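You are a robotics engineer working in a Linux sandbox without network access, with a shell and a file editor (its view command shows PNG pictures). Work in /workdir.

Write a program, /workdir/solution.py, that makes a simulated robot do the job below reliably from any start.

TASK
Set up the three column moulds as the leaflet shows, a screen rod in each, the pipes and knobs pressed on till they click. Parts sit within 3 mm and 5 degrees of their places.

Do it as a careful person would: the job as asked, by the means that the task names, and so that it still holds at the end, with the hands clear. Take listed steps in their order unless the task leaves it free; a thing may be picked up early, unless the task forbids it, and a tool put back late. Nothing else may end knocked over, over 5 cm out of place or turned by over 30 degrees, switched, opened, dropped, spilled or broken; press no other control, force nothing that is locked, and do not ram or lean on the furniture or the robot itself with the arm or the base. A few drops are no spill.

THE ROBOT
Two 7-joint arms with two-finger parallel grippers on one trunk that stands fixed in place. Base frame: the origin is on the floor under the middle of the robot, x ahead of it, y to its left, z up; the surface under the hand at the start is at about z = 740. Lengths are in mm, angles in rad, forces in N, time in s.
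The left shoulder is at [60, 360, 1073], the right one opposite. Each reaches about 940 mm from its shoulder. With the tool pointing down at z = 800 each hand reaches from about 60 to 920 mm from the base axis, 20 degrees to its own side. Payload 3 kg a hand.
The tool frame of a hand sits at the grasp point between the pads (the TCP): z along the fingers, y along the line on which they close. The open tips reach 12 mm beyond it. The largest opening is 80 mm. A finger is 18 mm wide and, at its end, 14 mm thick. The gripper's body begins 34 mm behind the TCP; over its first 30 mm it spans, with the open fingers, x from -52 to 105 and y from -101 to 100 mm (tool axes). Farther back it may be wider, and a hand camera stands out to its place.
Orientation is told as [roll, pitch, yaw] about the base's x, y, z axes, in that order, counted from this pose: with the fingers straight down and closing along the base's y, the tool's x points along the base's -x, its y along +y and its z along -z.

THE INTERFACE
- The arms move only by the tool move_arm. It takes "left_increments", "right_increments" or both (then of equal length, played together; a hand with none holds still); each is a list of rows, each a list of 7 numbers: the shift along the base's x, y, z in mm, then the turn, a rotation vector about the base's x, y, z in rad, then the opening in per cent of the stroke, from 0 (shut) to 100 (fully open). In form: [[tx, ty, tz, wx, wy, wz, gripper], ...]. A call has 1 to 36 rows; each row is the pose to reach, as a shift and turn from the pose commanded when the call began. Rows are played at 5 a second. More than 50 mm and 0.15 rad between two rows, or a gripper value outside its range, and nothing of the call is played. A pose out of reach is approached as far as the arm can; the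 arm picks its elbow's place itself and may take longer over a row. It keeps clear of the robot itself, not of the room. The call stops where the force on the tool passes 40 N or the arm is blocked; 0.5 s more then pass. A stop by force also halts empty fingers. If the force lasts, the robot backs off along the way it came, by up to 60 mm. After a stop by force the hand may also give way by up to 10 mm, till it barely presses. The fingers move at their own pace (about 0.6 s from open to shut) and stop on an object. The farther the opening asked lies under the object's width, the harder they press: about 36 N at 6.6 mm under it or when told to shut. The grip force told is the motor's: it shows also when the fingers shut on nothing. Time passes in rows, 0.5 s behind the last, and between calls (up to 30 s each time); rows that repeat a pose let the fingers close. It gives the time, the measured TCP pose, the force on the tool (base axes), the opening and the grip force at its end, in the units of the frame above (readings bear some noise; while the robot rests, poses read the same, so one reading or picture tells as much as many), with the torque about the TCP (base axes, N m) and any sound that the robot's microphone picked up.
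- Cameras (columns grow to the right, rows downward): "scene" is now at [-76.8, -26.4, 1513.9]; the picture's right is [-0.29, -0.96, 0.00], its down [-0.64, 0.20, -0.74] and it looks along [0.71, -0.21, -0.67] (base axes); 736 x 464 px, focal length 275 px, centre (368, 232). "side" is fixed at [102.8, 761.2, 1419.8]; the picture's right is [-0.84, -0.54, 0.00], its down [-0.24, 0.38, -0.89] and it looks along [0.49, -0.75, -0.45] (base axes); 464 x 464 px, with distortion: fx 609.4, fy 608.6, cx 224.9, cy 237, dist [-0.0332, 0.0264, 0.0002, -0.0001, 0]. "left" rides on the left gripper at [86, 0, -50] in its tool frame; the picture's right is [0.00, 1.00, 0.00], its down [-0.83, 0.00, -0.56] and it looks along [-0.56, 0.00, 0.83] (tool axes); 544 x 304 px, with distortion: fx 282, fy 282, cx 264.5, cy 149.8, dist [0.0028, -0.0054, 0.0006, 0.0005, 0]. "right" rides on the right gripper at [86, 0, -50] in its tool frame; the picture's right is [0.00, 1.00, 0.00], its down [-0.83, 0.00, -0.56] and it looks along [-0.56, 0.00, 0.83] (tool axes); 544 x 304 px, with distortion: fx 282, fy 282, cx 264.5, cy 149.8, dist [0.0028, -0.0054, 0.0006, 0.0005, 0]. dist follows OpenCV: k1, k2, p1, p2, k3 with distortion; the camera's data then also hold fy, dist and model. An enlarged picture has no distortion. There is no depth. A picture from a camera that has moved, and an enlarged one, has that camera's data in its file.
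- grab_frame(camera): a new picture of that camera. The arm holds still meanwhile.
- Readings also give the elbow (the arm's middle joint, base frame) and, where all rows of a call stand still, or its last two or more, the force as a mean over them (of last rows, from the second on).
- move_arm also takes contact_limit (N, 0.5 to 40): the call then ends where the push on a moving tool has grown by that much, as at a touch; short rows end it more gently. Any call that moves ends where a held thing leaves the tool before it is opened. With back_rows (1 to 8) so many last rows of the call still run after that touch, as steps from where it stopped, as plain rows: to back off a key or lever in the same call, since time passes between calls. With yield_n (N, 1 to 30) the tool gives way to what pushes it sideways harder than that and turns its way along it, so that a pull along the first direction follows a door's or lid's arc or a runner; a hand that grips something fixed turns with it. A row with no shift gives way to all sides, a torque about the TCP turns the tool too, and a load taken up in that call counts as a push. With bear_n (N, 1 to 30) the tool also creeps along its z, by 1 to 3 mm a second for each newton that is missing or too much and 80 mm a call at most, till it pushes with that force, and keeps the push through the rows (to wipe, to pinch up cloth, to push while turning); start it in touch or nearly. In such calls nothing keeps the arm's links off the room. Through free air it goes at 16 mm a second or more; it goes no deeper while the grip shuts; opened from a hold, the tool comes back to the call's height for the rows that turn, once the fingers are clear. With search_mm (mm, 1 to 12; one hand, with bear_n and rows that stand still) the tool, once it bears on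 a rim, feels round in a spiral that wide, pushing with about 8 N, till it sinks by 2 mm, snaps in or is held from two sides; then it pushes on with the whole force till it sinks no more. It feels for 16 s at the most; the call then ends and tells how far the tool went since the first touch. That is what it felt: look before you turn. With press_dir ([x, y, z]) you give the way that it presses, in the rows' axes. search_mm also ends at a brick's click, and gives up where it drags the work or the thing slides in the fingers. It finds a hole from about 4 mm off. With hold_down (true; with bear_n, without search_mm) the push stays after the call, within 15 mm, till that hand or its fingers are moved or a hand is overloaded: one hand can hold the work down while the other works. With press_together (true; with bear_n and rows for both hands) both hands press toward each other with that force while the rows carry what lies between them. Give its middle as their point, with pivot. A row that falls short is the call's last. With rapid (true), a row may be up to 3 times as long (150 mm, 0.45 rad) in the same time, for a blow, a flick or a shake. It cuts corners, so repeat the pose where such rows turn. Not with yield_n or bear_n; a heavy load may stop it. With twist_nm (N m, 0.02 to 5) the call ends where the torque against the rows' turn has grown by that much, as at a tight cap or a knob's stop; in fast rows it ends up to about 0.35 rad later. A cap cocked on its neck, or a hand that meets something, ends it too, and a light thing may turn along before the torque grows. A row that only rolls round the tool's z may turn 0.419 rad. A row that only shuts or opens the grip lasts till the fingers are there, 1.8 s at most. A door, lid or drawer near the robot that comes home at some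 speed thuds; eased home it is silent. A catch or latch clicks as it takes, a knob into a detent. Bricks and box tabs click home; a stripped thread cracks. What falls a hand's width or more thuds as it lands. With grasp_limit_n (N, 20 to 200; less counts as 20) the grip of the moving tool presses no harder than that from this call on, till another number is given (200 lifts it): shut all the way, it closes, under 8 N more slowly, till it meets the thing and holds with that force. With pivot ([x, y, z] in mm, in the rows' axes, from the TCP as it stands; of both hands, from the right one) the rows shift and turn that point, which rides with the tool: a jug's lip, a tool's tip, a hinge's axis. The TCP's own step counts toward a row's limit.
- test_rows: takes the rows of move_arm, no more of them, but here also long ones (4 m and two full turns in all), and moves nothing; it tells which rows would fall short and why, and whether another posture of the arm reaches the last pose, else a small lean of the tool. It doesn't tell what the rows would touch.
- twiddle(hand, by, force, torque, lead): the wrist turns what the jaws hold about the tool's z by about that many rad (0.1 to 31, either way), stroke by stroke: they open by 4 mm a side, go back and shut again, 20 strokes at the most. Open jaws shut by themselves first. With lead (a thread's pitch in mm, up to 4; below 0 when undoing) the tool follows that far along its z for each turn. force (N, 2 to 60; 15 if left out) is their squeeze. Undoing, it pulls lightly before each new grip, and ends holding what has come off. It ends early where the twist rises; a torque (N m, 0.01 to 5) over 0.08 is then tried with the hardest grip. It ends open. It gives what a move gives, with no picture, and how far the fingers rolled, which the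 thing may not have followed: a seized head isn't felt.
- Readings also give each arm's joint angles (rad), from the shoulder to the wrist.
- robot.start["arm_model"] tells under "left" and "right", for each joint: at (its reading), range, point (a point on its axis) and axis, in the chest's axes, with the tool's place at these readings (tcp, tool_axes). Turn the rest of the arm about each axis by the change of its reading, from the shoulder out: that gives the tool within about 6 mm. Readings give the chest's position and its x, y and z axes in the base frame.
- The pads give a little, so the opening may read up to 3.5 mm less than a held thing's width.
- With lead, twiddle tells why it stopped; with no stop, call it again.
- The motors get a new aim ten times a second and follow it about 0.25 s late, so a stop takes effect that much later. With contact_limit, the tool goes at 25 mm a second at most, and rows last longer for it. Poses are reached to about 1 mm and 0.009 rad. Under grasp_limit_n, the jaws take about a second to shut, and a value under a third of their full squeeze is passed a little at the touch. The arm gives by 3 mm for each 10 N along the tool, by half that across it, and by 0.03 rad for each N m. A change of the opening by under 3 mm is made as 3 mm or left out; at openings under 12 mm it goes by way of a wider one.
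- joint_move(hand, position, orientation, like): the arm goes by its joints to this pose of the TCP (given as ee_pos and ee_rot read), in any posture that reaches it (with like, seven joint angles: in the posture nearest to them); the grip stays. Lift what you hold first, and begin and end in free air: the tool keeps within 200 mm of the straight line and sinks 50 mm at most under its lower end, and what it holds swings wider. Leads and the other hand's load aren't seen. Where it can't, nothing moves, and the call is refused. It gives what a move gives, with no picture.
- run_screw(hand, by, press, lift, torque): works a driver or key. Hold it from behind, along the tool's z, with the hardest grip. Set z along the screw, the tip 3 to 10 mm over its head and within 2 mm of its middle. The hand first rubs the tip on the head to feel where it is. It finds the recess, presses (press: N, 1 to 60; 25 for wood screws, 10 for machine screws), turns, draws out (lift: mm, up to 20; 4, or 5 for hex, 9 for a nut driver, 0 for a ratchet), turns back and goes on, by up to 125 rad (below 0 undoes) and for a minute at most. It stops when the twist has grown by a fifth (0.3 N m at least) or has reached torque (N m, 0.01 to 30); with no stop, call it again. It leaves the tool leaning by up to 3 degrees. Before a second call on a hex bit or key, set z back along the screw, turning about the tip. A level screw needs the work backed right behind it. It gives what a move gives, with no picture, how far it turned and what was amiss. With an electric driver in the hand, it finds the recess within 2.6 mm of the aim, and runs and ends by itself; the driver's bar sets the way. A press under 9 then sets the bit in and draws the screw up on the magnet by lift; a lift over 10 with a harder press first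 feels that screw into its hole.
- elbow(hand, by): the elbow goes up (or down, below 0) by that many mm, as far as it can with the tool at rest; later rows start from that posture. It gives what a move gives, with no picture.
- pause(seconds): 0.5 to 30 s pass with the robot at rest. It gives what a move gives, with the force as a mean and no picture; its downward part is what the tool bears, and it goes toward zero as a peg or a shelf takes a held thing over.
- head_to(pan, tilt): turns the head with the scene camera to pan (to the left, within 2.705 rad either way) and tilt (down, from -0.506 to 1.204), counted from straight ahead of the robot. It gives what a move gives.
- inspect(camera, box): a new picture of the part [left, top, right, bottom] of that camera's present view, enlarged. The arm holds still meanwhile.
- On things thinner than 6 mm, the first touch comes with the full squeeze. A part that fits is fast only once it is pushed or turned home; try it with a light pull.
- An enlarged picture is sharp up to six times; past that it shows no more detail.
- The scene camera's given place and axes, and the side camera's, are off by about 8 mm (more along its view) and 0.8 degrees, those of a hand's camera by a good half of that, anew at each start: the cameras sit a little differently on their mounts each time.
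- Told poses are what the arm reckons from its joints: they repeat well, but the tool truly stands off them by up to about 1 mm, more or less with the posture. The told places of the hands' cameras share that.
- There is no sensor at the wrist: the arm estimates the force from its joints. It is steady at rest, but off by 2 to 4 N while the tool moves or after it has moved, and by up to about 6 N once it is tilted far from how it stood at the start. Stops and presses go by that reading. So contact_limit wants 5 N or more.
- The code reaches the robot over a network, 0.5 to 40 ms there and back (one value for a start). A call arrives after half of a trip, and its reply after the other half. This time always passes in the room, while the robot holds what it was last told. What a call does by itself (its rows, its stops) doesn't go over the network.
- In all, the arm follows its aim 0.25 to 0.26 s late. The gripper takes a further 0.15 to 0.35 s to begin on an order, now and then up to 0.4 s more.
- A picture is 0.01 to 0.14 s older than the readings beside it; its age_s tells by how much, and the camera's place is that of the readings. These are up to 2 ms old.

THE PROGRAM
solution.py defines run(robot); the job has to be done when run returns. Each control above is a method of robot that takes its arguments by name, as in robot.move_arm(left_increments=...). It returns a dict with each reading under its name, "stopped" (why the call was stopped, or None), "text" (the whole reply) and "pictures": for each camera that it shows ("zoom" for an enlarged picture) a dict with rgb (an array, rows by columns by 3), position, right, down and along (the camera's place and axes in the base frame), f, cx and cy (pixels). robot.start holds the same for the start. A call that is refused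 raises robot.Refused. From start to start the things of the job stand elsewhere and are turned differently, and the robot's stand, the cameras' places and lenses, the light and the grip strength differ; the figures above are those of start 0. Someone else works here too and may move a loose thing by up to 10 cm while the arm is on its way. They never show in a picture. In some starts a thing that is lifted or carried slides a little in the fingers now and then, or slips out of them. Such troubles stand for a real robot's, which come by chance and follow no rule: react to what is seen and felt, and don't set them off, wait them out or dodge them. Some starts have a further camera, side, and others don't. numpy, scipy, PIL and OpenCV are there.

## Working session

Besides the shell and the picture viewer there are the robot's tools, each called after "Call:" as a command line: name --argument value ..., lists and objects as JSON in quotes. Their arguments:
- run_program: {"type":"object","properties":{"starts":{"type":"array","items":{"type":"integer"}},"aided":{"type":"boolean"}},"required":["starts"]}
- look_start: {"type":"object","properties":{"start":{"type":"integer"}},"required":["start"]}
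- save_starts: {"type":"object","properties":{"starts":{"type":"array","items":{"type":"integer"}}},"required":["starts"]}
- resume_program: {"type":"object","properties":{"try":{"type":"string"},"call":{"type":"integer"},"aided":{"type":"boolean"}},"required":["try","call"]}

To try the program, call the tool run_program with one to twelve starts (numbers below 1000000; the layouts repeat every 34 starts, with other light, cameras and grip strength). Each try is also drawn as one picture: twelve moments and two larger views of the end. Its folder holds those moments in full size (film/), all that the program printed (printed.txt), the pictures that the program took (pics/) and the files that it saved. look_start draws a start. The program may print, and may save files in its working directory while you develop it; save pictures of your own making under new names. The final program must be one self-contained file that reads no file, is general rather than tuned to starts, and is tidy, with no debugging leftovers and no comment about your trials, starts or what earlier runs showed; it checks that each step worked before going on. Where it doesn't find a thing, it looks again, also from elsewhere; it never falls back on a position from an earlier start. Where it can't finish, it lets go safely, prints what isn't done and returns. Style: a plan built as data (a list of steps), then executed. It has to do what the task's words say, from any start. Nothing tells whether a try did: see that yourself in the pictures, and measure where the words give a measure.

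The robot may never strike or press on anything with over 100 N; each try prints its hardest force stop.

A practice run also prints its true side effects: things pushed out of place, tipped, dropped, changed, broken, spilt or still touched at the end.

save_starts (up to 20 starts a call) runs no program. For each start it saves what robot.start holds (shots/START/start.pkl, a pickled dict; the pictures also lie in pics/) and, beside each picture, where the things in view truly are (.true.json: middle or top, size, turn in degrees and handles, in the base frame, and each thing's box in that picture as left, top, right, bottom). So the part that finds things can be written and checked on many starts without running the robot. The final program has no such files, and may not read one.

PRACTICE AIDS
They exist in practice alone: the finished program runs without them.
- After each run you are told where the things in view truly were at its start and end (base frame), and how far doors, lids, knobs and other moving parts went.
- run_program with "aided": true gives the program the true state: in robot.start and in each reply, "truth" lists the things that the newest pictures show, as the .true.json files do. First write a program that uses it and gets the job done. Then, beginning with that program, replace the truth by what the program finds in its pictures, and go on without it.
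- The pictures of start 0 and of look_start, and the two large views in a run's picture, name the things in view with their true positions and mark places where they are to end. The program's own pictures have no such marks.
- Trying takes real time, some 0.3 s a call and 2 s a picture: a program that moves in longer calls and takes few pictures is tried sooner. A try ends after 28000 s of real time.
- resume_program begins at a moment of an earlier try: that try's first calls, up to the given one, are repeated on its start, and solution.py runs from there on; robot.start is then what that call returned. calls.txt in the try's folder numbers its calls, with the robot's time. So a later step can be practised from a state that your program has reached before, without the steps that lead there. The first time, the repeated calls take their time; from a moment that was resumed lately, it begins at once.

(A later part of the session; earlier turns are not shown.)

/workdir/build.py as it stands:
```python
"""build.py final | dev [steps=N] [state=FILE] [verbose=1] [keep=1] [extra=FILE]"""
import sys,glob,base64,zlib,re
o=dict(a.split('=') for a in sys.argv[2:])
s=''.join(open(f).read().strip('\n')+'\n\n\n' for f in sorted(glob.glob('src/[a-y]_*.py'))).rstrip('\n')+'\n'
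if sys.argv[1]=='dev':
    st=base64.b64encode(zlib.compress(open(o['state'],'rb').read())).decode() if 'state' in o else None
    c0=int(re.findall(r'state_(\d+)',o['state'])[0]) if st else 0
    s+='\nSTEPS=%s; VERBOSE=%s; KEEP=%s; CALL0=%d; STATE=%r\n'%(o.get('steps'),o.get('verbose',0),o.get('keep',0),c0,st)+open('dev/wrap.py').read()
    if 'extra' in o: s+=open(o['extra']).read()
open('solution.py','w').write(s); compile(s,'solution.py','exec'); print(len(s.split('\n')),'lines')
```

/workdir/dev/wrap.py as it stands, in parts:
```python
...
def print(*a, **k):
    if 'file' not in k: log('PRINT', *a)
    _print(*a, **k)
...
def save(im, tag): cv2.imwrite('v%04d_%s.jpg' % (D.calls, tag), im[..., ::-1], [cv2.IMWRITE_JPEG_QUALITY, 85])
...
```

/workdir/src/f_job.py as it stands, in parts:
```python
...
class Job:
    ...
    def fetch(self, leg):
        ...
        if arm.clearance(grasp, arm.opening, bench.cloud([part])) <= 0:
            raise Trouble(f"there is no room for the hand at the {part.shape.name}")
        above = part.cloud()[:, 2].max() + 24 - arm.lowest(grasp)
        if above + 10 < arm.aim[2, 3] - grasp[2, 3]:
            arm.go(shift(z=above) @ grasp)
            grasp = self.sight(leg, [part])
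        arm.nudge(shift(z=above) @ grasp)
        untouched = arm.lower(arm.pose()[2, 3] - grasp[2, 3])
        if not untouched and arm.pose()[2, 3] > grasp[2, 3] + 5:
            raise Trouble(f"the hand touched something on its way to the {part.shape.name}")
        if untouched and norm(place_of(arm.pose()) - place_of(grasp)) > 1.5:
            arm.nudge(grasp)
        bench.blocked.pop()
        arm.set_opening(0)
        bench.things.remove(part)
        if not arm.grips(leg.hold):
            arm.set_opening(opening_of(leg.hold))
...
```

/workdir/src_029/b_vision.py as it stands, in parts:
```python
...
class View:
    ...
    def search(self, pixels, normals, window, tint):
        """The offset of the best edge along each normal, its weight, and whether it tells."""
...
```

View /workdir/runs/030_start41/film.png

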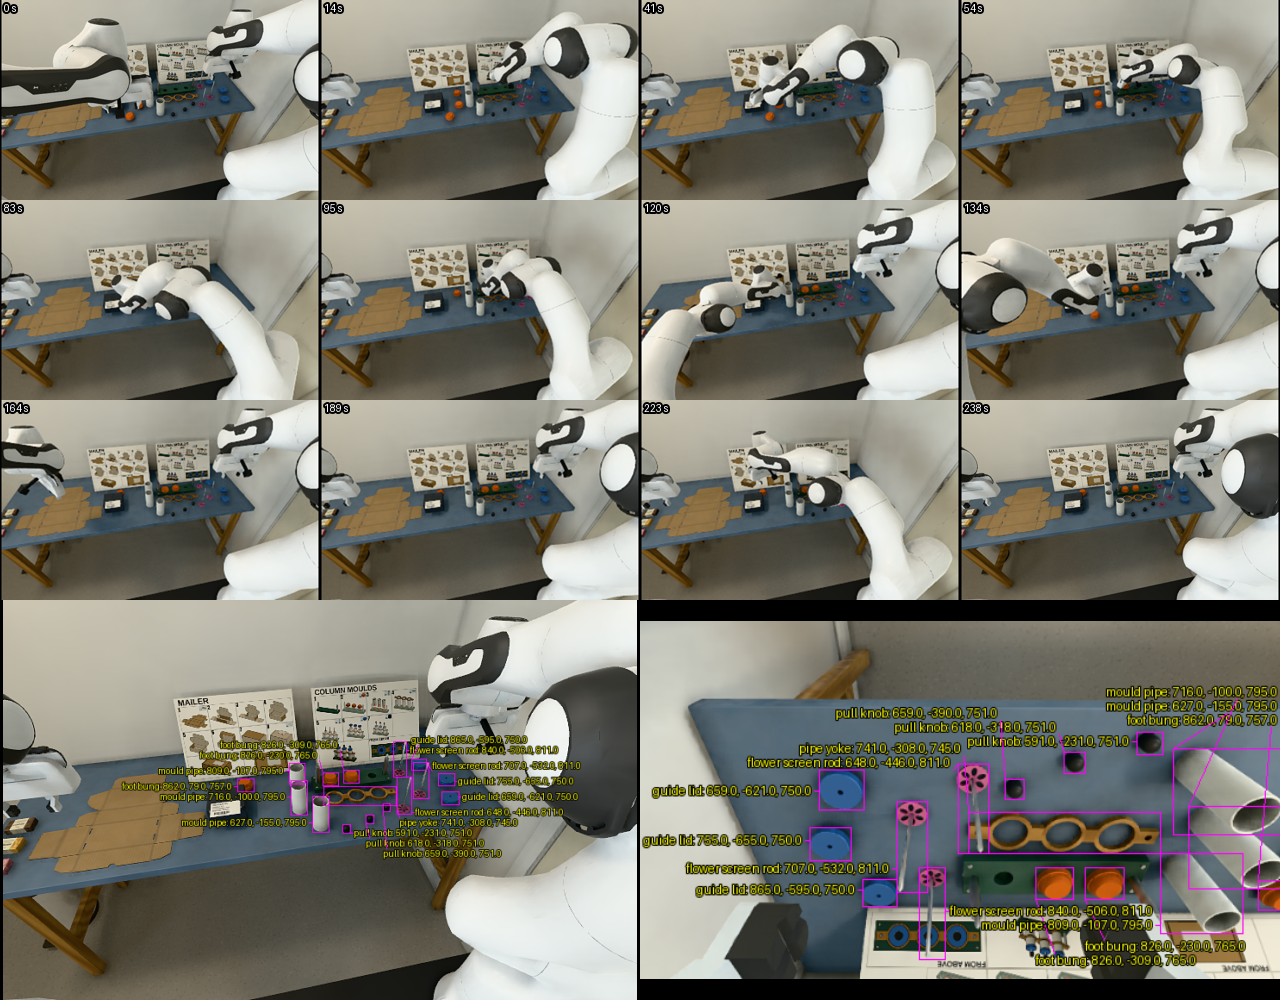

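```bash
cd /workdir && sed -i 's/arm.pose()\[2, 3\] > grasp\[2, 3\] + 5:/arm.pose()[2, 3] > grasp[2, 3] + 3:/' src/f_job.py && grep -n "grasp\[2, 3\] + 3" src/f_job.py && python build.py dev
```

```text
189:        if not untouched and arm.pose()[2, 3] > grasp[2, 3] + 3:
1930 lines
```

Call:
run_program --starts '[71,72,74,75,76,77,78,83,84,85,86,87]' --aided true

```text
start 71: the program ran to its end; ended at 522 s after 359 calls; force stops 0; side effects: none; picture: runs/031_start71/film.png
truly, at the start (base frame, mm): foot bung middle [621.0, 18.0, 757.0], turned -122.0 degrees; flower screen rod middle [639.0, -537.0, 811.0], turned -75.0 degrees; guide lid middle [637.0, -656.0, 750.0], turned -93.0 degrees; foot bung middle [731.0, -13.0, 757.0], turned -92.0 degrees; flower screen rod middle [635.0, -460.0, 811.0], turned -82.0 degrees; guide lid middle [726.0, -616.0, 750.0], turned -77.0 degrees; foot bung middle [859.0, -7.0, 757.0], turned -108.0 degrees; flower screen rod middle [807.0, -536.0, 811.0], turned -116.0 degrees; guide lid middle [825.0, -623.0, 750.0], turned -81.0 degrees; pipe yoke middle [736.0, -308.0, 745.0], turned -89.0 degrees; mould pipe middle [627.0, -83.0, 795.0], turned -9.0 degrees; pull knob middle [670.0, -193.0, 751.0], turned -5.0 degrees; mould pipe middle [737.0, -108.0, 795.0], turned 27.0 degrees; pull knob middle [591.0, -214.0, 751.0], turned -3.0 degrees; mould pipe middle [840.0, -121.0, 795.0], turned 5.0 degrees; pull knob middle [639.0, -369.0, 751.0], turned -23.0 degrees
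truly, at the end (base frame, mm): foot bung middle [825.0, -231.0, 765.0], turned -139.0 degrees; flower screen rod middle [823.0, -310.0, 853.0], turned -23.0 degrees; guide lid middle [824.0, -390.0, 882.0], turned -98.0 degrees; foot bung middle [824.0, -310.0, 765.0], turned -121.0 degrees; flower screen rod middle [823.0, -390.0, 853.0], turned -76.0 degrees; guide lid middle [825.0, -231.0, 882.0], turned -24.0 degrees; foot bung middle [824.0, -390.0, 765.0], turned -141.0 degrees; flower screen rod middle [825.0, -230.0, 853.0], turned -134.0 degrees; guide lid middle [824.0, -310.0, 882.0], turned -28.0 degrees; pipe yoke middle [824.0, -311.0, 835.0], turned -90.0 degrees; mould pipe middle [825.0, -231.0, 825.0], turned 18.0 degrees; pull knob middle [825.0, -230.0, 923.0], turned -13.0 degrees; mould pipe middle [824.0, -310.0, 825.0], turned 72.0 degrees; pull knob middle [823.0, -390.0, 923.0], turned -19.0 degrees; mould pipe middle [824.0, -390.0, 825.0], turned 21.0 degrees; pull knob middle [823.0, -310.0, 923.0], turned -23.0 degrees
END placed 16 real 893 s cpu 30

start 72: the program ran to its end; ended at 522 s after 358 calls; force stops 0; side effects: none; picture: runs/031_start72/film.png
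truly, at the start (base frame, mm): foot bung middle [635.0, 13.0, 757.0], turned -80.0 degrees; flower screen rod middle [604.0, -423.0, 811.0], turned -84.0 degrees; guide lid middle [622.0, -602.0, 750.0], turned -65.0 degrees; foot bung middle [727.0, 18.0, 757.0], turned -76.0 degrees; flower screen rod middle [693.0, -505.0, 811.0], turned -101.0 degrees; guide lid middle [746.0, -648.0, 750.0], turned -62.0 degrees; foot bung middle [857.0, -8.0, 757.0], turned -103.0 degrees; flower screen rod middle [796.0, -563.0, 811.0], turned -68.0 degrees; guide lid middle [854.0, -637.0, 750.0], turned -85.0 degrees; pipe yoke middle [703.0, -314.0, 745.0], turned -80.0 degrees; mould pipe middle [644.0, -88.0, 795.0], turned 19.0 degrees; pull knob middle [603.0, -244.0, 751.0], turned 25.0 degrees; mould pipe middle [758.0, -119.0, 795.0], turned 18.0 degrees; pull knob middle [598.0, -311.0, 751.0], turned 3.0 degrees; mould pipe middle [835.0, -88.0, 795.0], turned 15.0 degrees; pull knob middle [598.0, -370.0, 751.0], turned -7.0 degrees
truly, at the end (base frame, mm): foot bung middle [824.0, -310.0, 765.0], turned -95.0 degrees; flower screen rod middle [823.0, -230.0, 853.0], turned -69.0 degrees; guide lid middle [824.0, -230.0, 882.0], turned -7.0 degrees; foot bung middle [824.0, -230.0, 765.0], turned -100.0 degrees; flower screen rod middle [824.0, -310.0, 853.0], turned -78.0 degrees; guide lid middle [824.0, -310.0, 882.0], turned -4.0 degrees; foot bung middle [825.0, -390.0, 765.0], turned -109.0 degrees; flower screen rod middle [824.0, -391.0, 853.0], turned -53.0 degrees; guide lid middle [824.0, -390.0, 882.0], turned -109.0 degrees; pipe yoke middle [824.0, -310.0, 835.0], turned -90.0 degrees; mould pipe middle [824.0, -230.0, 825.0], turned 45.0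 degrees; pull knob middle [823.0, -230.0, 923.0], turned -11.0 degrees; mould pipe middle [824.0, -310.0, 825.0], turned 85.0 degrees; pull knob middle [824.0, -310.0, 923.0], turned -54.0 degrees; mould pipe middle [825.0, -390.0, 825.0], turned 28.0 degrees; pull knob middle [824.0, -391.0, 923.0], turned -7.0 degrees
END placed 16 real 897 s cpu 28

start 74: the program ran to its end; ended at 569 s after 373 calls; force stops 0; side effects: none; picture: runs/031_start74/film.png
truly, at the start (base frame, mm): foot bung middle [614.0, 10.0, 757.0], turned -59.0 degrees; flower screen rod middle [637.0, -464.0, 811.0], turned -85.0 degrees; guide lid middle [659.0, -673.0, 750.0], turned -91.0 degrees; foot bung middle [745.0, 3.0, 757.0], turned -105.0 degrees; flower screen rod middle [737.0, -536.0, 811.0], turned -90.0 degrees; guide lid middle [634.0, -588.0, 750.0], turned -83.0 degrees; foot bung middle [866.0, -14.0, 757.0], turned -69.0 degrees; flower screen rod middle [815.0, -489.0, 811.0], turned -116.0 degrees; guide lid middle [814.0, -651.0, 750.0], turned -90.0 degrees; pipe yoke middle [714.0, -339.0, 745.0], turned -87.0 degrees; mould pipe middle [650.0, -75.0, 795.0], turned 9.0 degrees; pull knob middle [643.0, -233.0, 751.0], turned 32.0 degrees; mould pipe middle [727.0, -111.0, 795.0], turned 2.0 degrees; pull knob middle [630.0, -293.0, 751.0], turned 20.0 degrees; mould pipe middle [860.0, -113.0, 795.0], turned 27.0 degrees; pull knob middle [602.0, -347.0, 751.0], turned -5.0 degrees
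truly, at the end (base frame, mm): foot bung middle [825.0, -231.0, 765.0], turned 17.0 degrees; flower screen rod middle [824.0, -309.0, 853.0], turned -77.0 degrees; guide lid middle [825.0, -389.0, 882.0], turned -86.0 degrees; foot bung middle [825.0, -310.0, 765.0], turned -132.0 degrees; flower screen rod middle [824.0, -231.0, 853.0], turned -67.0 degrees; guide lid middle [824.0, -310.0, 882.0], turned -9.0 degrees; foot bung middle [825.0, -390.0, 765.0], turned -80.0 degrees; flower screen rod middle [824.0, -390.0, 853.0], turned 174.0 degrees; guide lid middle [824.0, -231.0, 882.0], turned -29.0 degrees; pipe yoke middle [825.0, -310.0, 835.0], turned -90.0 degrees; mould pipe middle [825.0, -310.0, 825.0], turned 42.0 degrees; pull knob middle [824.0, -309.0, 923.0], turned -2.0 degrees; mould pipe middle [825.0, -231.0, 825.0], turned 51.0 degrees; pull knob middle [824.0, -390.0, 923.0], turned 12.0 degrees; mould pipe middle [825.0, -390.0, 825.0], turned 45.0 degrees; pull knob middle [824.0, -231.0, 923.0], turned -26.0 degrees
END placed 16 real 1000 s cpu 41

start 75: the program ran to its end; ended at 599 s after 415 calls; force stops 0; side effects: none; picture: runs/031_start75/film.png
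truly, at the start (base frame, mm): foot bung middle [620.0, 40.0, 757.0], turned -119.0 degrees; flower screen rod middle [648.0, -446.0, 811.0], turned -67.0 degrees; guide lid middle [659.0, -621.0, 750.0], turned -101.0 degrees; foot bung middle [711.0, -26.0, 757.0], turned -101.0 degrees; flower screen rod middle [707.0, -532.0, 811.0], turned -119.0 degrees; guide lid middle [755.0, -655.0, 750.0], turned -93.0 degrees; foot bung middle [833.0, -24.0, 757.0], turned -72.0 degrees; flower screen rod middle [840.0, -506.0, 811.0], turned -112.0 degrees; guide lid middle [865.0, -595.0, 750.0], turned -89.0 degrees; pipe yoke middle [741.0, -308.0, 745.0], turned -92.0 degrees; mould pipe middle [627.0, -155.0, 795.0], turned 9.0 degrees; pull knob middle [591.0, -231.0, 751.0], turned -32.0 degrees; mould pipe middle [716.0, -100.0, 795.0], turned 0.0 degrees; pull knob middle [618.0, -318.0, 751.0], turned 3.0 degrees; mould pipe middle [809.0, -107.0, 795.0], turned -19.0 degrees; pull knob middle [659.0, -390.0, 751.0], turned 2.0 degrees
truly, at the end (base frame, mm): foot bung middle [825.0, -230.0, 765.0], turned -113.0 degrees; flower screen rod middle [824.0, -230.0, 853.0], turned -51.0 degrees; guide lid middle [824.0, -230.0, 882.0], turned -42.0 degrees; foot bung middle [825.0, -310.0, 765.0], turned -16.0 degrees; flower screen rod middle [824.0, -311.0, 853.0], turned -103.0 degrees; guide lid middle [825.0, -310.0, 882.0], turned -37.0 degrees; foot bung middle [825.0, -389.0, 765.0], turned -74.0 degrees; flower screen rod middle [825.0, -389.0, 853.0], turned -75.0 degrees; guide lid middle [825.0, -389.0, 882.0], turned -125.0 degrees; pipe yoke middle [825.0, -310.0, 835.0], turned -90.0 degrees; mould pipe middle [825.0, -310.0, 825.0], turned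 54.0 degrees; pull knob middle [824.0, -311.0, 923.0], turned -41.0 degrees; mould pipe middle [825.0, -230.0, 825.0], turned 26.0 degrees; pull knob middle [825.0, -389.0, 923.0], turned 1.0 degrees; mould pipe middle [825.0, -389.0, 825.0], turned -60.0 degrees; pull knob middle [824.0, -230.0, 923.0], turned 10.0 degrees
Trying again, as the pipe left the fingers.
Trying again, as the lid left the fingers.
END placed 16 real 1023 s cpu 41

start 76: the program ran to its end; ended at 528 s after 367 calls; force stops 0; side effects: none; picture: runs/031_start76/film.png
truly, at the start (base frame, mm): foot bung middle [631.0, -1.0, 757.0], turned -88.0 degrees; flower screen rod middle [607.0, -445.0, 811.0], turned -92.0 degrees; guide lid middle [629.0, -612.0, 750.0], turned -107.0 degrees; foot bung middle [712.0, 24.0, 757.0], turned -103.0 degrees; flower screen rod middle [697.0, -518.0, 811.0], turned -108.0 degrees; guide lid middle [735.0, -628.0, 750.0], turned -114.0 degrees; foot bung middle [825.0, -9.0, 757.0], turned -65.0 degrees; flower screen rod middle [786.0, -487.0, 811.0], turned -60.0 degrees; guide lid middle [821.0, -585.0, 750.0], turned -89.0 degrees; pipe yoke middle [695.0, -316.0, 745.0], turned -95.0 degrees; mould pipe middle [654.0, -118.0, 795.0], turned -6.0 degrees; pull knob middle [600.0, -179.0, 751.0], turned 27.0 degrees; mould pipe middle [735.0, -88.0, 795.0], turned -37.0 degrees; pull knob middle [608.0, -308.0, 751.0], turned 14.0 degrees; mould pipe middle [840.0, -118.0, 795.0], turned -13.0 degrees; pull knob middle [616.0, -357.0, 751.0], turned 19.0 degrees
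truly, at the end (base frame, mm): foot bung middle [825.0, -231.0, 765.0], turned -27.0 degrees; flower screen rod middle [824.0, -231.0, 853.0], turned -71.0 degrees; guide lid middle [824.0, -231.0, 882.0], turned -46.0 degrees; foot bung middle [824.0, -309.0, 765.0], turned -128.0 degrees; flower screen rod middle [824.0, -310.0, 853.0], turned -87.0 degrees; guide lid middle [824.0, -310.0, 882.0], turned -60.0 degrees; foot bung middle [824.0, -390.0, 765.0], turned -97.0 degrees; flower screen rod middle [824.0, -391.0, 853.0], turned -89.0 degrees; guide lid middle [825.0, -391.0, 882.0], turned -112.0 degrees; pipe yoke middle [824.0, -310.0, 835.0], turned -90.0 degrees; mould pipe middle [824.0, -309.0, 825.0], turned 33.0 degrees; pull knob middle [824.0, -231.0, 923.0], turned 14.0 degrees; mould pipe middle [825.0, -231.0, 825.0], turned -14.0 degrees; pull knob middle [824.0, -391.0, 923.0], turned 10.0 degrees; mould pipe middle [824.0, -390.0, 825.0], turned 47.0 degrees; pull knob middle [824.0, -310.0, 923.0], turned 83.0 degrees
Trying again, as the lid left the fingers.
END placed 16 real 886 s cpu 29

start 77: the program ran to its end; ended at 604 s after 388 calls; force stops 0; side effects: none; picture: runs/031_start77/film.png
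truly, at the start (base frame, mm): foot bung middle [627.0, 11.0, 757.0], turned -76.0 degrees; flower screen rod middle [625.0, -507.0, 811.0], turned -83.0 degrees; guide lid middle [642.0, -613.0, 750.0], turned -92.0 degrees; foot bung middle [744.0, -12.0, 757.0], turned -98.0 degrees; flower screen rod middle [708.0, -518.0, 811.0], turned -100.0 degrees; guide lid middle [727.0, -610.0, 750.0], turned -76.0 degrees; foot bung middle [836.0, 18.0, 757.0], turned -111.0 degrees; flower screen rod middle [794.0, -520.0, 811.0], turned -99.0 degrees; guide lid middle [824.0, -603.0, 750.0], turned -92.0 degrees; pipe yoke middle [724.0, -318.0, 745.0], turned -83.0 degrees; mould pipe middle [649.0, -72.0, 795.0], turned 2.0 degrees; pull knob middle [595.0, -235.0, 751.0], turned -5.0 degrees; mould pipe middle [745.0, -106.0, 795.0], turned -5.0 degrees; pull knob middle [641.0, -221.0, 751.0], turned 19.0 degrees; mould pipe middle [816.0, -122.0, 795.0], turned 3.0 degrees; pull knob middle [588.0, -334.0, 751.0], turned -28.0 degrees
truly, at the end (base frame, mm): foot bung middle [825.0, -230.0, 765.0], turned -22.0 degrees; flower screen rod middle [825.0, -230.0, 853.0], turned -62.0 degrees; guide lid middle [825.0, -229.0, 882.0], turned -34.0 degrees; foot bung middle [825.0, -310.0, 765.0], turned -101.0 degrees; flower screen rod middle [824.0, -310.0, 853.0], turned -76.0 degrees; guide lid middle [824.0, -309.0, 882.0], turned -25.0 degrees; foot bung middle [825.0, -390.0, 765.0], turned -141.0 degrees; flower screen rod middle [825.0, -390.0, 853.0], turned -122.0 degrees; guide lid middle [825.0, -390.0, 882.0], turned -112.0 degrees; pipe yoke middle [825.0, -310.0, 835.0], turned -90.0 degrees; mould pipe middle [825.0, -230.0, 825.0], turned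 35.0 degrees; pull knob middle [825.0, -390.0, 923.0], turned -19.0 degrees; mould pipe middle [825.0, -310.0, 825.0], turned 51.0 degrees; pull knob middle [825.0, -230.0, 923.0], turned 12.0 degrees; mould pipe middle [825.0, -390.0, 825.0], turned -9.0 degrees; pull knob middle [824.0, -310.0, 923.0], turned -29.0 degrees
Trying again, as a part is not where it was.
END placed 16 real 992 s cpu 59

start 78: the program ran to its end; ended at 532 s after 357 calls; force stops 0; side effects: none; picture: runs/031_start78/film.png
truly, at the start (base frame, mm): foot bung middle [630.0, 16.0, 757.0], turned -69.0 degrees; flower screen rod middle [611.0, -507.0, 811.0], turned -104.0 degrees; guide lid middle [752.0, -692.0, 750.0], turned -95.0 degrees; foot bung middle [724.0, -31.0, 757.0], turned -88.0 degrees; flower screen rod middle [640.0, -438.0, 811.0], turned -109.0 degrees; guide lid middle [655.0, -600.0, 750.0], turned -60.0 degrees; foot bung middle [868.0, 18.0, 757.0], turned -82.0 degrees; flower screen rod middle [756.0, -501.0, 811.0], turned -104.0 degrees; guide lid middle [833.0, -630.0, 750.0], turned -111.0 degrees; pipe yoke middle [723.0, -308.0, 745.0], turned -89.0 degrees; mould pipe middle [612.0, -98.0, 795.0], turned 6.0 degrees; pull knob middle [589.0, -265.0, 751.0], turned -24.0 degrees; mould pipe middle [735.0, -109.0, 795.0], turned -16.0 degrees; pull knob middle [645.0, -233.0, 751.0], turned -12.0 degrees; mould pipe middle [869.0, -63.0, 795.0], turned -32.0 degrees; pull knob middle [622.0, -329.0, 751.0], turned 17.0 degrees
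truly, at the end (base frame, mm): foot bung middle [825.0, -230.0, 765.0], turned -70.0 degrees; flower screen rod middle [824.0, -389.0, 853.0], turned -89.0 degrees; guide lid middle [824.0, -389.0, 882.0], turned -75.0 degrees; foot bung middle [826.0, -310.0, 765.0], turned -24.0 degrees; flower screen rod middle [825.0, -310.0, 853.0], turned -124.0 degrees; guide lid middle [826.0, -311.0, 882.0], turned 0.0 degrees; foot bung middle [825.0, -389.0, 765.0], turned 3.0 degrees; flower screen rod middle [824.0, -229.0, 853.0], turned -103.0 degrees; guide lid middle [825.0, -230.0, 882.0], turned -67.0 degrees; pipe yoke middle [825.0, -311.0, 835.0], turned -90.0 degrees; mould pipe middle [825.0, -230.0, 825.0], turned 40.0 degrees; pull knob middle [824.0, -389.0, 923.0], turned -32.0 degrees; mould pipe middle [826.0, -310.0, 825.0], turned 35.0 degrees; pull knob middle [824.0, -229.0, 923.0], turned -19.0 degrees; mould pipe middle [825.0, -389.0, 825.0], turned 29.0 degrees; pull knob middle [825.0, -310.0, 923.0], turned 35.0 degrees
END placed 16 real 895 s cpu 29

start 83: the program ran to its end; ended at 596 s after 409 calls; force stops 0; side effects: none; picture: runs/031_start83/film.png
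truly, at the start (base frame, mm): foot bung middle [613.0, 1.0, 757.0], turned -87.0 degrees; flower screen rod middle [643.0, -505.0, 811.0], turned -107.0 degrees; guide lid middle [634.0, -591.0, 750.0], turned -77.0 degrees; foot bung middle [743.0, -6.0, 757.0], turned -72.0 degrees; flower screen rod middle [734.0, -492.0, 811.0], turned -95.0 degrees; guide lid middle [724.0, -646.0, 750.0], turned -66.0 degrees; foot bung middle [840.0, 18.0, 757.0], turned -92.0 degrees; flower screen rod middle [809.0, -511.0, 811.0], turned -70.0 degrees; guide lid middle [829.0, -623.0, 750.0], turned -65.0 degrees; pipe yoke middle [742.0, -312.0, 745.0], turned -90.0 degrees; mould pipe middle [618.0, -190.0, 795.0], turned -17.0 degrees; pull knob middle [646.0, -261.0, 751.0], turned 5.0 degrees; mould pipe middle [718.0, -119.0, 795.0], turned 21.0 degrees; pull knob middle [589.0, -266.0, 751.0], turned 12.0 degrees; mould pipe middle [869.0, -90.0, 795.0], turned -13.0 degrees; pull knob middle [595.0, -314.0, 751.0], turned -26.0 degrees
truly, at the end (base frame, mm): foot bung middle [825.0, -231.0, 765.0], turned -79.0 degrees; flower screen rod middle [825.0, -231.0, 853.0], turned -85.0 degrees; guide lid middle [825.0, -231.0, 882.0], turned -24.0 degrees; foot bung middle [825.0, -310.0, 765.0], turned 23.0 degrees; flower screen rod middle [825.0, -310.0, 853.0], turned -79.0 degrees; guide lid middle [825.0, -310.0, 882.0], turned -8.0 degrees; foot bung middle [825.0, -390.0, 765.0], turned -117.0 degrees; flower screen rod middle [825.0, -390.0, 853.0], turned -23.0 degrees; guide lid middle [825.0, -390.0, 882.0], turned -84.0 degrees; pipe yoke middle [825.0, -310.0, 835.0], turned -90.0 degrees; mould pipe middle [825.0, -310.0, 825.0], turned 18.0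 degrees; pull knob middle [825.0, -231.0, 923.0], turned 5.0 degrees; mould pipe middle [825.0, -231.0, 825.0], turned 52.0 degrees; pull knob middle [825.0, -390.0, 923.0], turned 4.0 degrees; mould pipe middle [825.0, -390.0, 825.0], turned 59.0 degrees; pull knob middle [825.0, -310.0, 923.0], turned 45.0 degrees
Trying again, as a part is not where it was.
END placed 16 real 1034 s cpu 37

start 84: the program ran to its end; ended at 540 s after 365 calls; force stops 0; side effects: none; picture: runs/031_start84/film.png
truly, at the start (base frame, mm): foot bung middle [655.0, 12.0, 757.0], turned -71.0 degrees; flower screen rod middle [626.0, -460.0, 811.0], turned -110.0 degrees; guide lid middle [637.0, -630.0, 750.0], turned -107.0 degrees; foot bung middle [736.0, 25.0, 757.0], turned -92.0 degrees; flower screen rod middle [689.0, -527.0, 811.0], turned -93.0 degrees; guide lid middle [747.0, -600.0, 750.0], turned -97.0 degrees; foot bung middle [874.0, -1.0, 757.0], turned -104.0 degrees; flower screen rod middle [857.0, -520.0, 811.0], turned -92.0 degrees; guide lid middle [852.0, -611.0, 750.0], turned -104.0 degrees; pipe yoke middle [740.0, -321.0, 745.0], turned -84.0 degrees; mould pipe middle [621.0, -72.0, 795.0], turned -8.0 degrees; pull knob middle [598.0, -263.0, 751.0], turned 21.0 degrees; mould pipe middle [712.0, -103.0, 795.0], turned 18.0 degrees; pull knob middle [663.0, -329.0, 751.0], turned -15.0 degrees; mould pipe middle [804.0, -105.0, 795.0], turned -30.0 degrees; pull knob middle [594.0, -335.0, 751.0], turned -24.0 degrees
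truly, at the end (base frame, mm): foot bung middle [825.0, -311.0, 765.0], turned 37.0 degrees; flower screen rod middle [825.0, -231.0, 853.0], turned -93.0 degrees; guide lid middle [825.0, -230.0, 882.0], turned -51.0 degrees; foot bung middle [825.0, -230.0, 765.0], turned -119.0 degrees; flower screen rod middle [825.0, -310.0, 853.0], turned -77.0 degrees; guide lid middle [826.0, -310.0, 882.0], turned -43.0 degrees; foot bung middle [825.0, -390.0, 765.0], turned -142.0 degrees; flower screen rod middle [824.0, -390.0, 853.0], turned -70.0 degrees; guide lid middle [825.0, -390.0, 882.0], turned -126.0 degrees; pipe yoke middle [824.0, -311.0, 835.0], turned -90.0 degrees; mould pipe middle [825.0, -311.0, 825.0], turned 14.0 degrees; pull knob middle [825.0, -310.0, 923.0], turned -16.0 degrees; mould pipe middle [825.0, -230.0, 825.0], turned 49.0 degrees; pull knob middle [825.0, -231.0, 923.0], turned -13.0 degrees; mould pipe middle [825.0, -390.0, 825.0], turned -62.0 degrees; pull knob middle [824.0, -390.0, 923.0], turned -22.0 degrees
END placed 16 real 908 s cpu 31

start 85: the program ran to its end; ended at 535 s after 358 calls; force stops 0; side effects: none; picture: runs/031_start85/film.png
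truly, at the start (base frame, mm): foot bung middle [603.0, -22.0, 757.0], turned -78.0 degrees; flower screen rod middle [618.0, -471.0, 811.0], turned -68.0 degrees; guide lid middle [747.0, -693.0, 750.0], turned -74.0 degrees; foot bung middle [734.0, -11.0, 757.0], turned -88.0 degrees; flower screen rod middle [708.0, -523.0, 811.0], turned -90.0 degrees; guide lid middle [753.0, -592.0, 750.0], turned -86.0 degrees; foot bung middle [815.0, 20.0, 757.0], turned -96.0 degrees; flower screen rod middle [862.0, -514.0, 811.0], turned -96.0 degrees; guide lid middle [855.0, -623.0, 750.0], turned -102.0 degrees; pipe yoke middle [705.0, -333.0, 745.0], turned -87.0 degrees; mould pipe middle [622.0, -136.0, 795.0], turned 29.0 degrees; pull knob middle [615.0, -234.0, 751.0], turned 24.0 degrees; mould pipe middle [725.0, -96.0, 795.0], turned 11.0 degrees; pull knob middle [601.0, -322.0, 751.0], turned -5.0 degrees; mould pipe middle [813.0, -128.0, 795.0], turned -35.0 degrees; pull knob middle [611.0, -394.0, 751.0], turned 27.0 degrees
truly, at the end (base frame, mm): foot bung middle [825.0, -231.0, 765.0], turned -9.0 degrees; flower screen rod middle [824.0, -230.0, 853.0], turned -52.0 degrees; guide lid middle [825.0, -389.0, 882.0], turned -52.0 degrees; foot bung middle [826.0, -309.0, 765.0], turned 9.0 degrees; flower screen rod middle [825.0, -310.0, 853.0], turned -68.0 degrees; guide lid middle [825.0, -230.0, 882.0], turned -91.0 degrees; foot bung middle [825.0, -389.0, 765.0], turned -117.0 degrees; flower screen rod middle [824.0, -389.0, 853.0], turned -74.0 degrees; guide lid middle [826.0, -309.0, 882.0], turned -48.0 degrees; pipe yoke middle [826.0, -310.0, 835.0], turned -90.0 degrees; mould pipe middle [825.0, -231.0, 825.0], turned 64.0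 degrees; pull knob middle [824.0, -230.0, 923.0], turned 15.0 degrees; mould pipe middle [826.0, -309.0, 825.0], turned 57.0 degrees; pull knob middle [824.0, -389.0, 923.0], turned -14.0 degrees; mould pipe middle [825.0, -389.0, 825.0], turned -52.0 degrees; pull knob middle [825.0, -310.0, 923.0], turned 61.0 degrees
END placed 16 real 893 s cpu 29

start 86: the program ran to its end; ended at 482 s after 336 calls; force stops 0; side effects: none; picture: runs/031_start86/film.png
truly, at the start (base frame, mm): foot bung middle [605.0, 15.0, 757.0], turned -102.0 degrees; flower screen rod middle [665.0, -487.0, 811.0], turned -116.0 degrees; guide lid middle [607.0, -611.0, 750.0], turned -105.0 degrees; foot bung middle [693.0, 2.0, 757.0], turned -78.0 degrees; flower screen rod middle [756.0, -514.0, 811.0], turned -60.0 degrees; guide lid middle [700.0, -617.0, 750.0], turned -88.0 degrees; foot bung middle [797.0, -10.0, 757.0], turned -57.0 degrees; flower screen rod middle [881.0, -563.0, 811.0], turned -101.0 degrees; guide lid middle [807.0, -597.0, 750.0], turned -104.0 degrees; pipe yoke middle [740.0, -295.0, 745.0], turned -83.0 degrees; mould pipe middle [598.0, -139.0, 795.0], turned 9.0 degrees; pull knob middle [621.0, -199.0, 751.0], turned 11.0 degrees; mould pipe middle [703.0, -100.0, 795.0], turned 28.0 degrees; pull knob middle [624.0, -246.0, 751.0], turned 3.0 degrees; mould pipe middle [879.0, -117.0, 795.0], turned -20.0 degrees; pull knob middle [641.0, -415.0, 751.0], turned 4.0 degrees
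truly, at the end (base frame, mm): foot bung middle [824.0, -230.0, 765.0], turned -57.0 degrees; flower screen rod middle [824.0, -231.0, 853.0], turned -101.0 degrees; guide lid middle [824.0, -231.0, 882.0], turned -46.0 degrees; foot bung middle [825.0, -310.0, 765.0], turned -94.0 degrees; flower screen rod middle [824.0, -310.0, 853.0], turned -61.0 degrees; guide lid middle [825.0, -310.0, 882.0], turned -35.0 degrees; foot bung middle [826.0, -389.0, 765.0], turned 171.0 degrees; flower screen rod middle [826.0, -389.0, 853.0], turned -92.0 degrees; guide lid middle [826.0, -389.0, 882.0], turned -125.0 degrees; pipe yoke middle [825.0, -310.0, 835.0], turned -90.0 degrees; mould pipe middle [825.0, -310.0, 825.0], turned 47.0 degrees; pull knob middle [824.0, -310.0, 923.0], turned -64.0 degrees; mould pipe middle [824.0, -230.0, 825.0], turned 57.0 degrees; pull knob middle [826.0, -389.0, 923.0], turned -12.0 degrees; mould pipe middle [826.0, -389.0, 825.0], turned 38.0 degrees; pull knob middle [824.0, -231.0, 923.0], turned 16.0 degrees
END placed 16 real 854 s cpu 24

start 87: the program ran to its end; ended at 556 s after 371 calls; force stops 0; side effects: none; picture: runs/031_start87/film.png
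truly, at the start (base frame, mm): foot bung middle [617.0, 26.0, 757.0], turned -62.0 degrees; flower screen rod middle [624.0, -449.0, 811.0], turned -93.0 degrees; guide lid middle [641.0, -595.0, 750.0], turned -98.0 degrees; foot bung middle [716.0, 10.0, 757.0], turned -59.0 degrees; flower screen rod middle [750.0, -525.0, 811.0], turned -113.0 degrees; guide lid middle [730.0, -609.0, 750.0], turned -102.0 degrees; foot bung middle [861.0, 11.0, 757.0], turned -117.0 degrees; flower screen rod middle [841.0, -511.0, 811.0], turned -83.0 degrees; guide lid middle [837.0, -658.0, 750.0], turned -69.0 degrees; pipe yoke middle [702.0, -338.0, 745.0], turned -90.0 degrees; mould pipe middle [619.0, -141.0, 795.0], turned -22.0 degrees; pull knob middle [621.0, -262.0, 751.0], turned 13.0 degrees; mould pipe middle [701.0, -113.0, 795.0], turned -1.0 degrees; pull knob middle [592.0, -221.0, 751.0], turned 6.0 degrees; mould pipe middle [773.0, -80.0, 795.0], turned 2.0 degrees; pull knob middle [608.0, -350.0, 751.0], turned 14.0 degrees
truly, at the end (base frame, mm): foot bung middle [825.0, -231.0, 765.0], turned -63.0 degrees; flower screen rod middle [825.0, -231.0, 853.0], turned -77.0 degrees; guide lid middle [826.0, -231.0, 882.0], turned -46.0 degrees; foot bung middle [825.0, -310.0, 765.0], turned 54.0 degrees; flower screen rod middle [825.0, -311.0, 853.0], turned -112.0 degrees; guide lid middle [825.0, -311.0, 882.0], turned -50.0 degrees; foot bung middle [825.0, -390.0, 765.0], turned 98.0 degrees; flower screen rod middle [824.0, -389.0, 853.0], turned -55.0 degrees; guide lid middle [825.0, -389.0, 882.0], turned -84.0 degrees; pipe yoke middle [825.0, -311.0, 835.0], turned -90.0 degrees; mould pipe middle [825.0, -390.0, 825.0], turned -78.0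 degrees; pull knob middle [825.0, -311.0, 923.0], turned 60.0 degrees; mould pipe middle [825.0, -231.0, 825.0], turned 31.0 degrees; pull knob middle [824.0, -389.0, 923.0], turned -9.0 degrees; mould pipe middle [825.0, -310.0, 825.0], turned -33.0 degrees; pull knob middle [825.0, -231.0, 923.0], turned 22.0 degrees
END placed 16 real 986 s cpu 30
```

View /workdir/runs/031_start75/film.png

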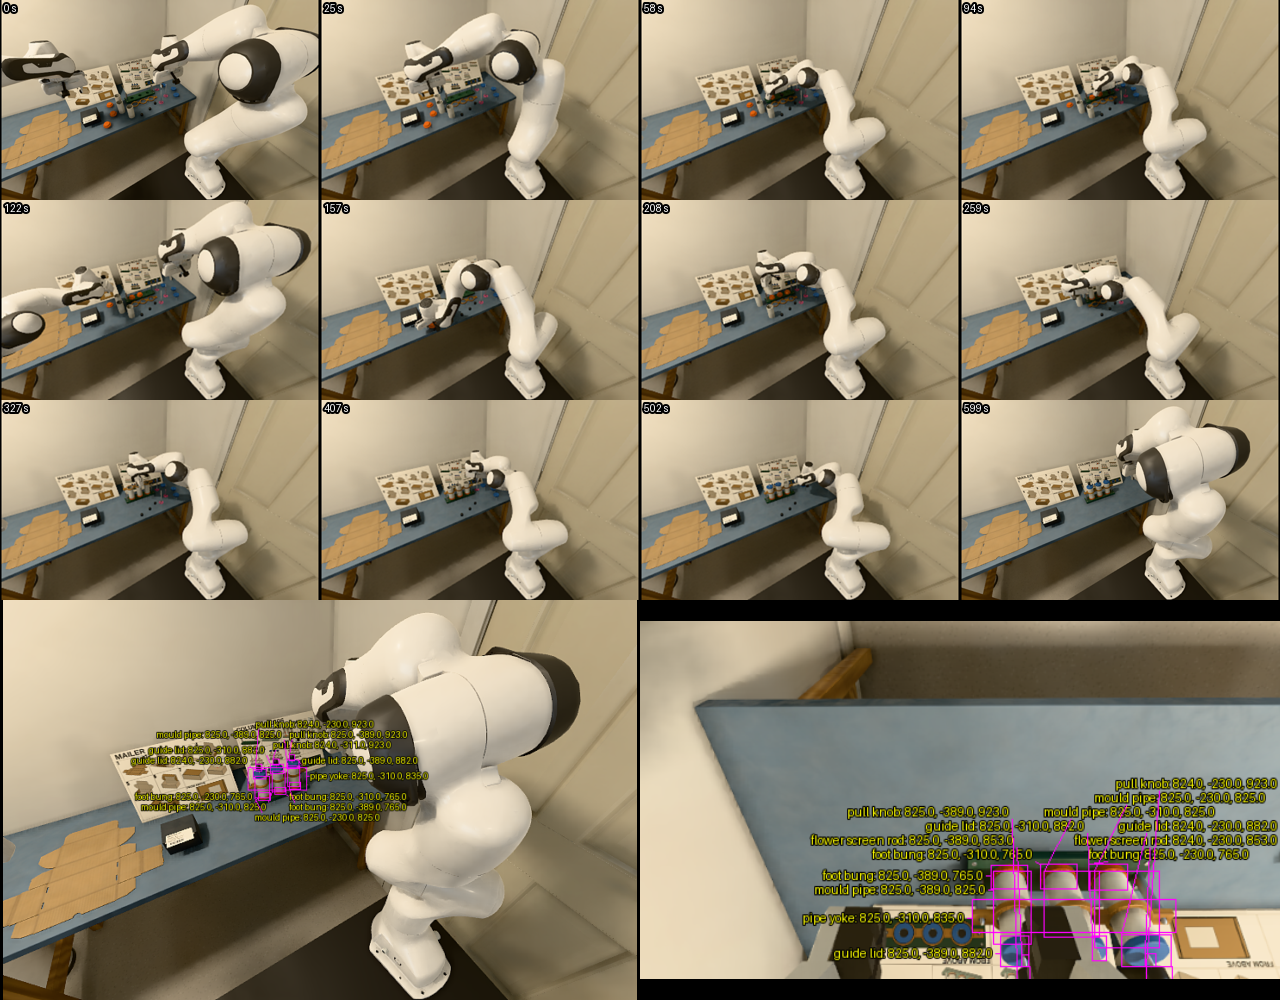

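```bash
cd /workdir; ls pics | head -30; ls runs/001*/pics | head -30; ls runs | head -5; cat runs/031_start75/printed.txt | cut -c1-300 | tail -5; grep -h "seat \[" runs/031_start*/log.txt | awk '{print $0}' | python -c "
import sys,re
import numpy as np
R=[]
for l in sys.stdin:
    m=re.search(r'seat \[(.*?)\] \[(.*?)\] ([\d.]+) ([\d.]+)',l)
    d=np.array(m[1].split(),float); t=np.array(m[2].split(),float)
    k=re.search(r'tilt (\d+)',l)
    R.append((np.linalg.norm(d),np.linalg.norm(t[:2]),float(m[3]),float(m[4]),int(k[1]) if k else -1))
R=np.array(R); print(len(R),R.max(0),R.min(0),np.percentile(R,95,axis=0))"
```

```text
a.png
b.png
c.png
m.png
m2.png
002_start1
003_start0
004_start0
005_start0
006_start1
Trying again, as the pipe left the fingers.
Trying again, as the lid left the fingers.
END placed 16 real 1023 s cpu 41
192 [ 1.66427161 11.18033989  1.          1.          0.        ] [0.06928203 0.         0.         0.         0.        ] [1.33217846 7.         1.         1.         0.        ]ls: cannot access 'runs/001*/pics': No such file or directory
```

```bash
cd /workdir && python -c "
from PIL import Image
import glob
for f in sorted(glob.glob('pics/*.png')): print(f, Image.open(f).size)
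"; ls runs/002_start1/pics runs/003_start0/pics | head -60; ls shots | head -3
```

```text
pics/a.png (1224, 921)
pics/b.png (1472, 464)
pics/c.png (1632, 921)
pics/m.png (1088, 614)
pics/m2.png (1088, 304)
runs/002_start1/pics:
000_left.json
000_left.png
000_right.json
000_right.png
000_scene.json
000_scene.png
000_side.json
000_side.png

runs/003_start0/pics:
000_left.json
000_left.png
000_right.json
000_right.png
000_scene.json
000_scene.png
000_side.json
000_side.png
002_scene.json
002_scene.png
003_zoom.json
003_zoom.png
004_zoom.json
004_zoom.png
006_right.json
006_right.png
007_zoom.json
007_zoom.png
0
1
10
```

```bash
cd /workdir && python -c "
from PIL import Image
ims=[Image.open('runs/003_start0/pics/%s_zoom.png'%n) for n in ('003','004','007')]
print([i.size for i in ims])
W=max(i.size[0] for i in ims); H=sum(i.size[1] for i in ims)
o=Image.new('RGB',(W,H)); y=0
for i in ims: o.paste(i,(0,y)); y+=i.size[1]
o.save('/tmp/leaf.png')"
```

```text
[(736, 464), (736, 464), (544, 307)]
```

View /tmp/leaf.png

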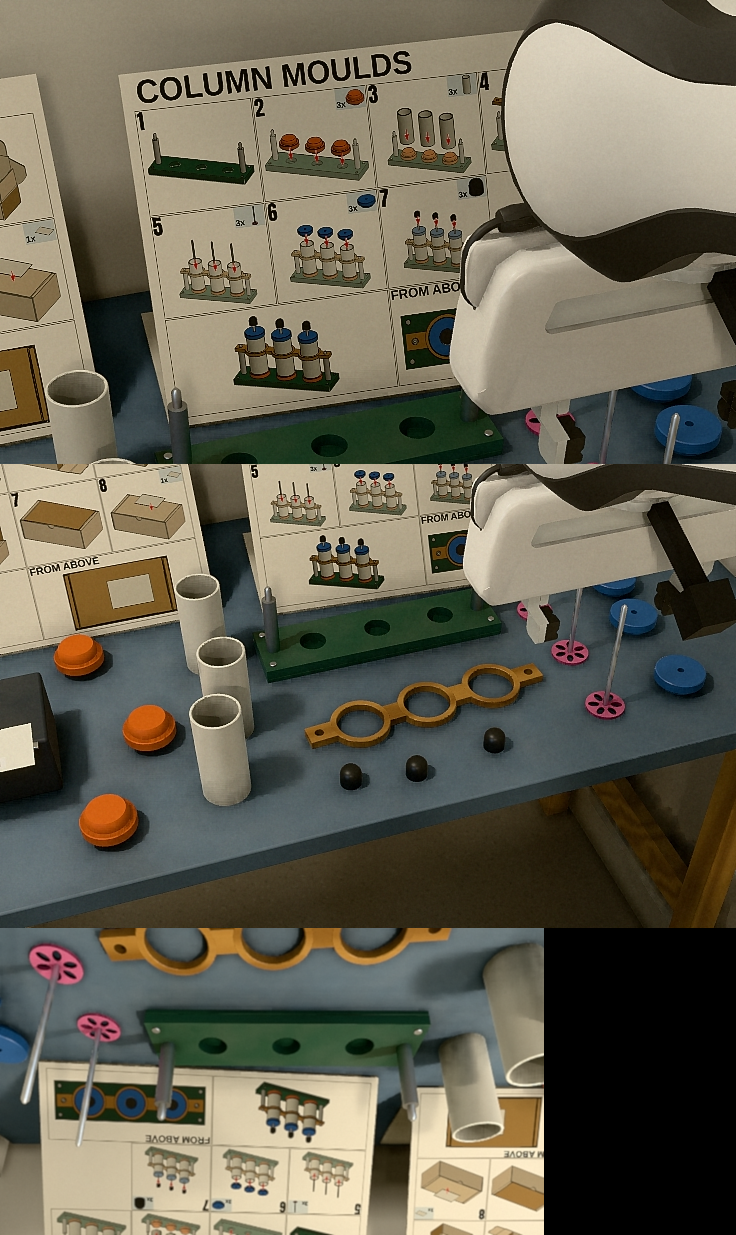

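```bash
cd /workdir && cp -r src src_031 && python build.py final && awk 'length>100' solution.py | wc -l && python - <<'E'
import ast,re,collections
s=open('solution.py').read(); t=ast.parse(s)
words=collections.Counter(re.findall(r'[A-Za-z_]\w*',s))
defs=set()
for n in ast.walk(t):
    if isinstance(n,(ast.FunctionDef,ast.ClassDef)): defs.add(n.name)
    if isinstance(n,ast.Name) and isinstance(n.ctx,ast.Store): defs.add(n.id)
    if isinstance(n,ast.Attribute) and isinstance(n.ctx,ast.Store): defs.add(n.attr)
    if isinstance(n,ast.alias): defs.add(n.asname or n.name)
    if isinstance(n,ast.arg): defs.add(n.arg)
print('once only:',[d for d in defs if words[d]<2])
for f in ast.walk(t):
    if isinstance(f,ast.FunctionDef):
        st={n.id for n in ast.walk(f) if isinstance(n,ast.Name) and isinstance(n.ctx,ast.Store)}|{a.arg for a in f.args.args}
        ld={n.id for n in ast.walk(f) if isinstance(n,ast.Name) and isinstance(n.ctx,ast.Load)}
        u=st-ld-{'_','self'}
        if u: print(f.name,u)
print([w for w in ('truth','open','pickle','log','debug','start0','trial') if re.search(r'\b%s\('%w,s)])
print(re.findall(r'.*\b(?:run|runs|start|starts|tried|trials?)\b.*',''.join(l for l in s.splitlines(True) if l.strip().startswith(('#','"""')))))
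E
grep -n "print(" solution.py; md5sum solution.py
```

```text
1736 lines
0
once only: ['run']
['log']
['    """A step went wrong; the bench is looked at again and the step is tried anew."""']
1706:                print(f"Trying again, as {trouble}.")
1731:        print(f"Giving up, as {reason}.")
1735:            print(f"Not done: the {step.shape.name} at {step.y:+.0f} mm along the base.")
6749806babc209a140aef5d6c75bc501  solution.py
```

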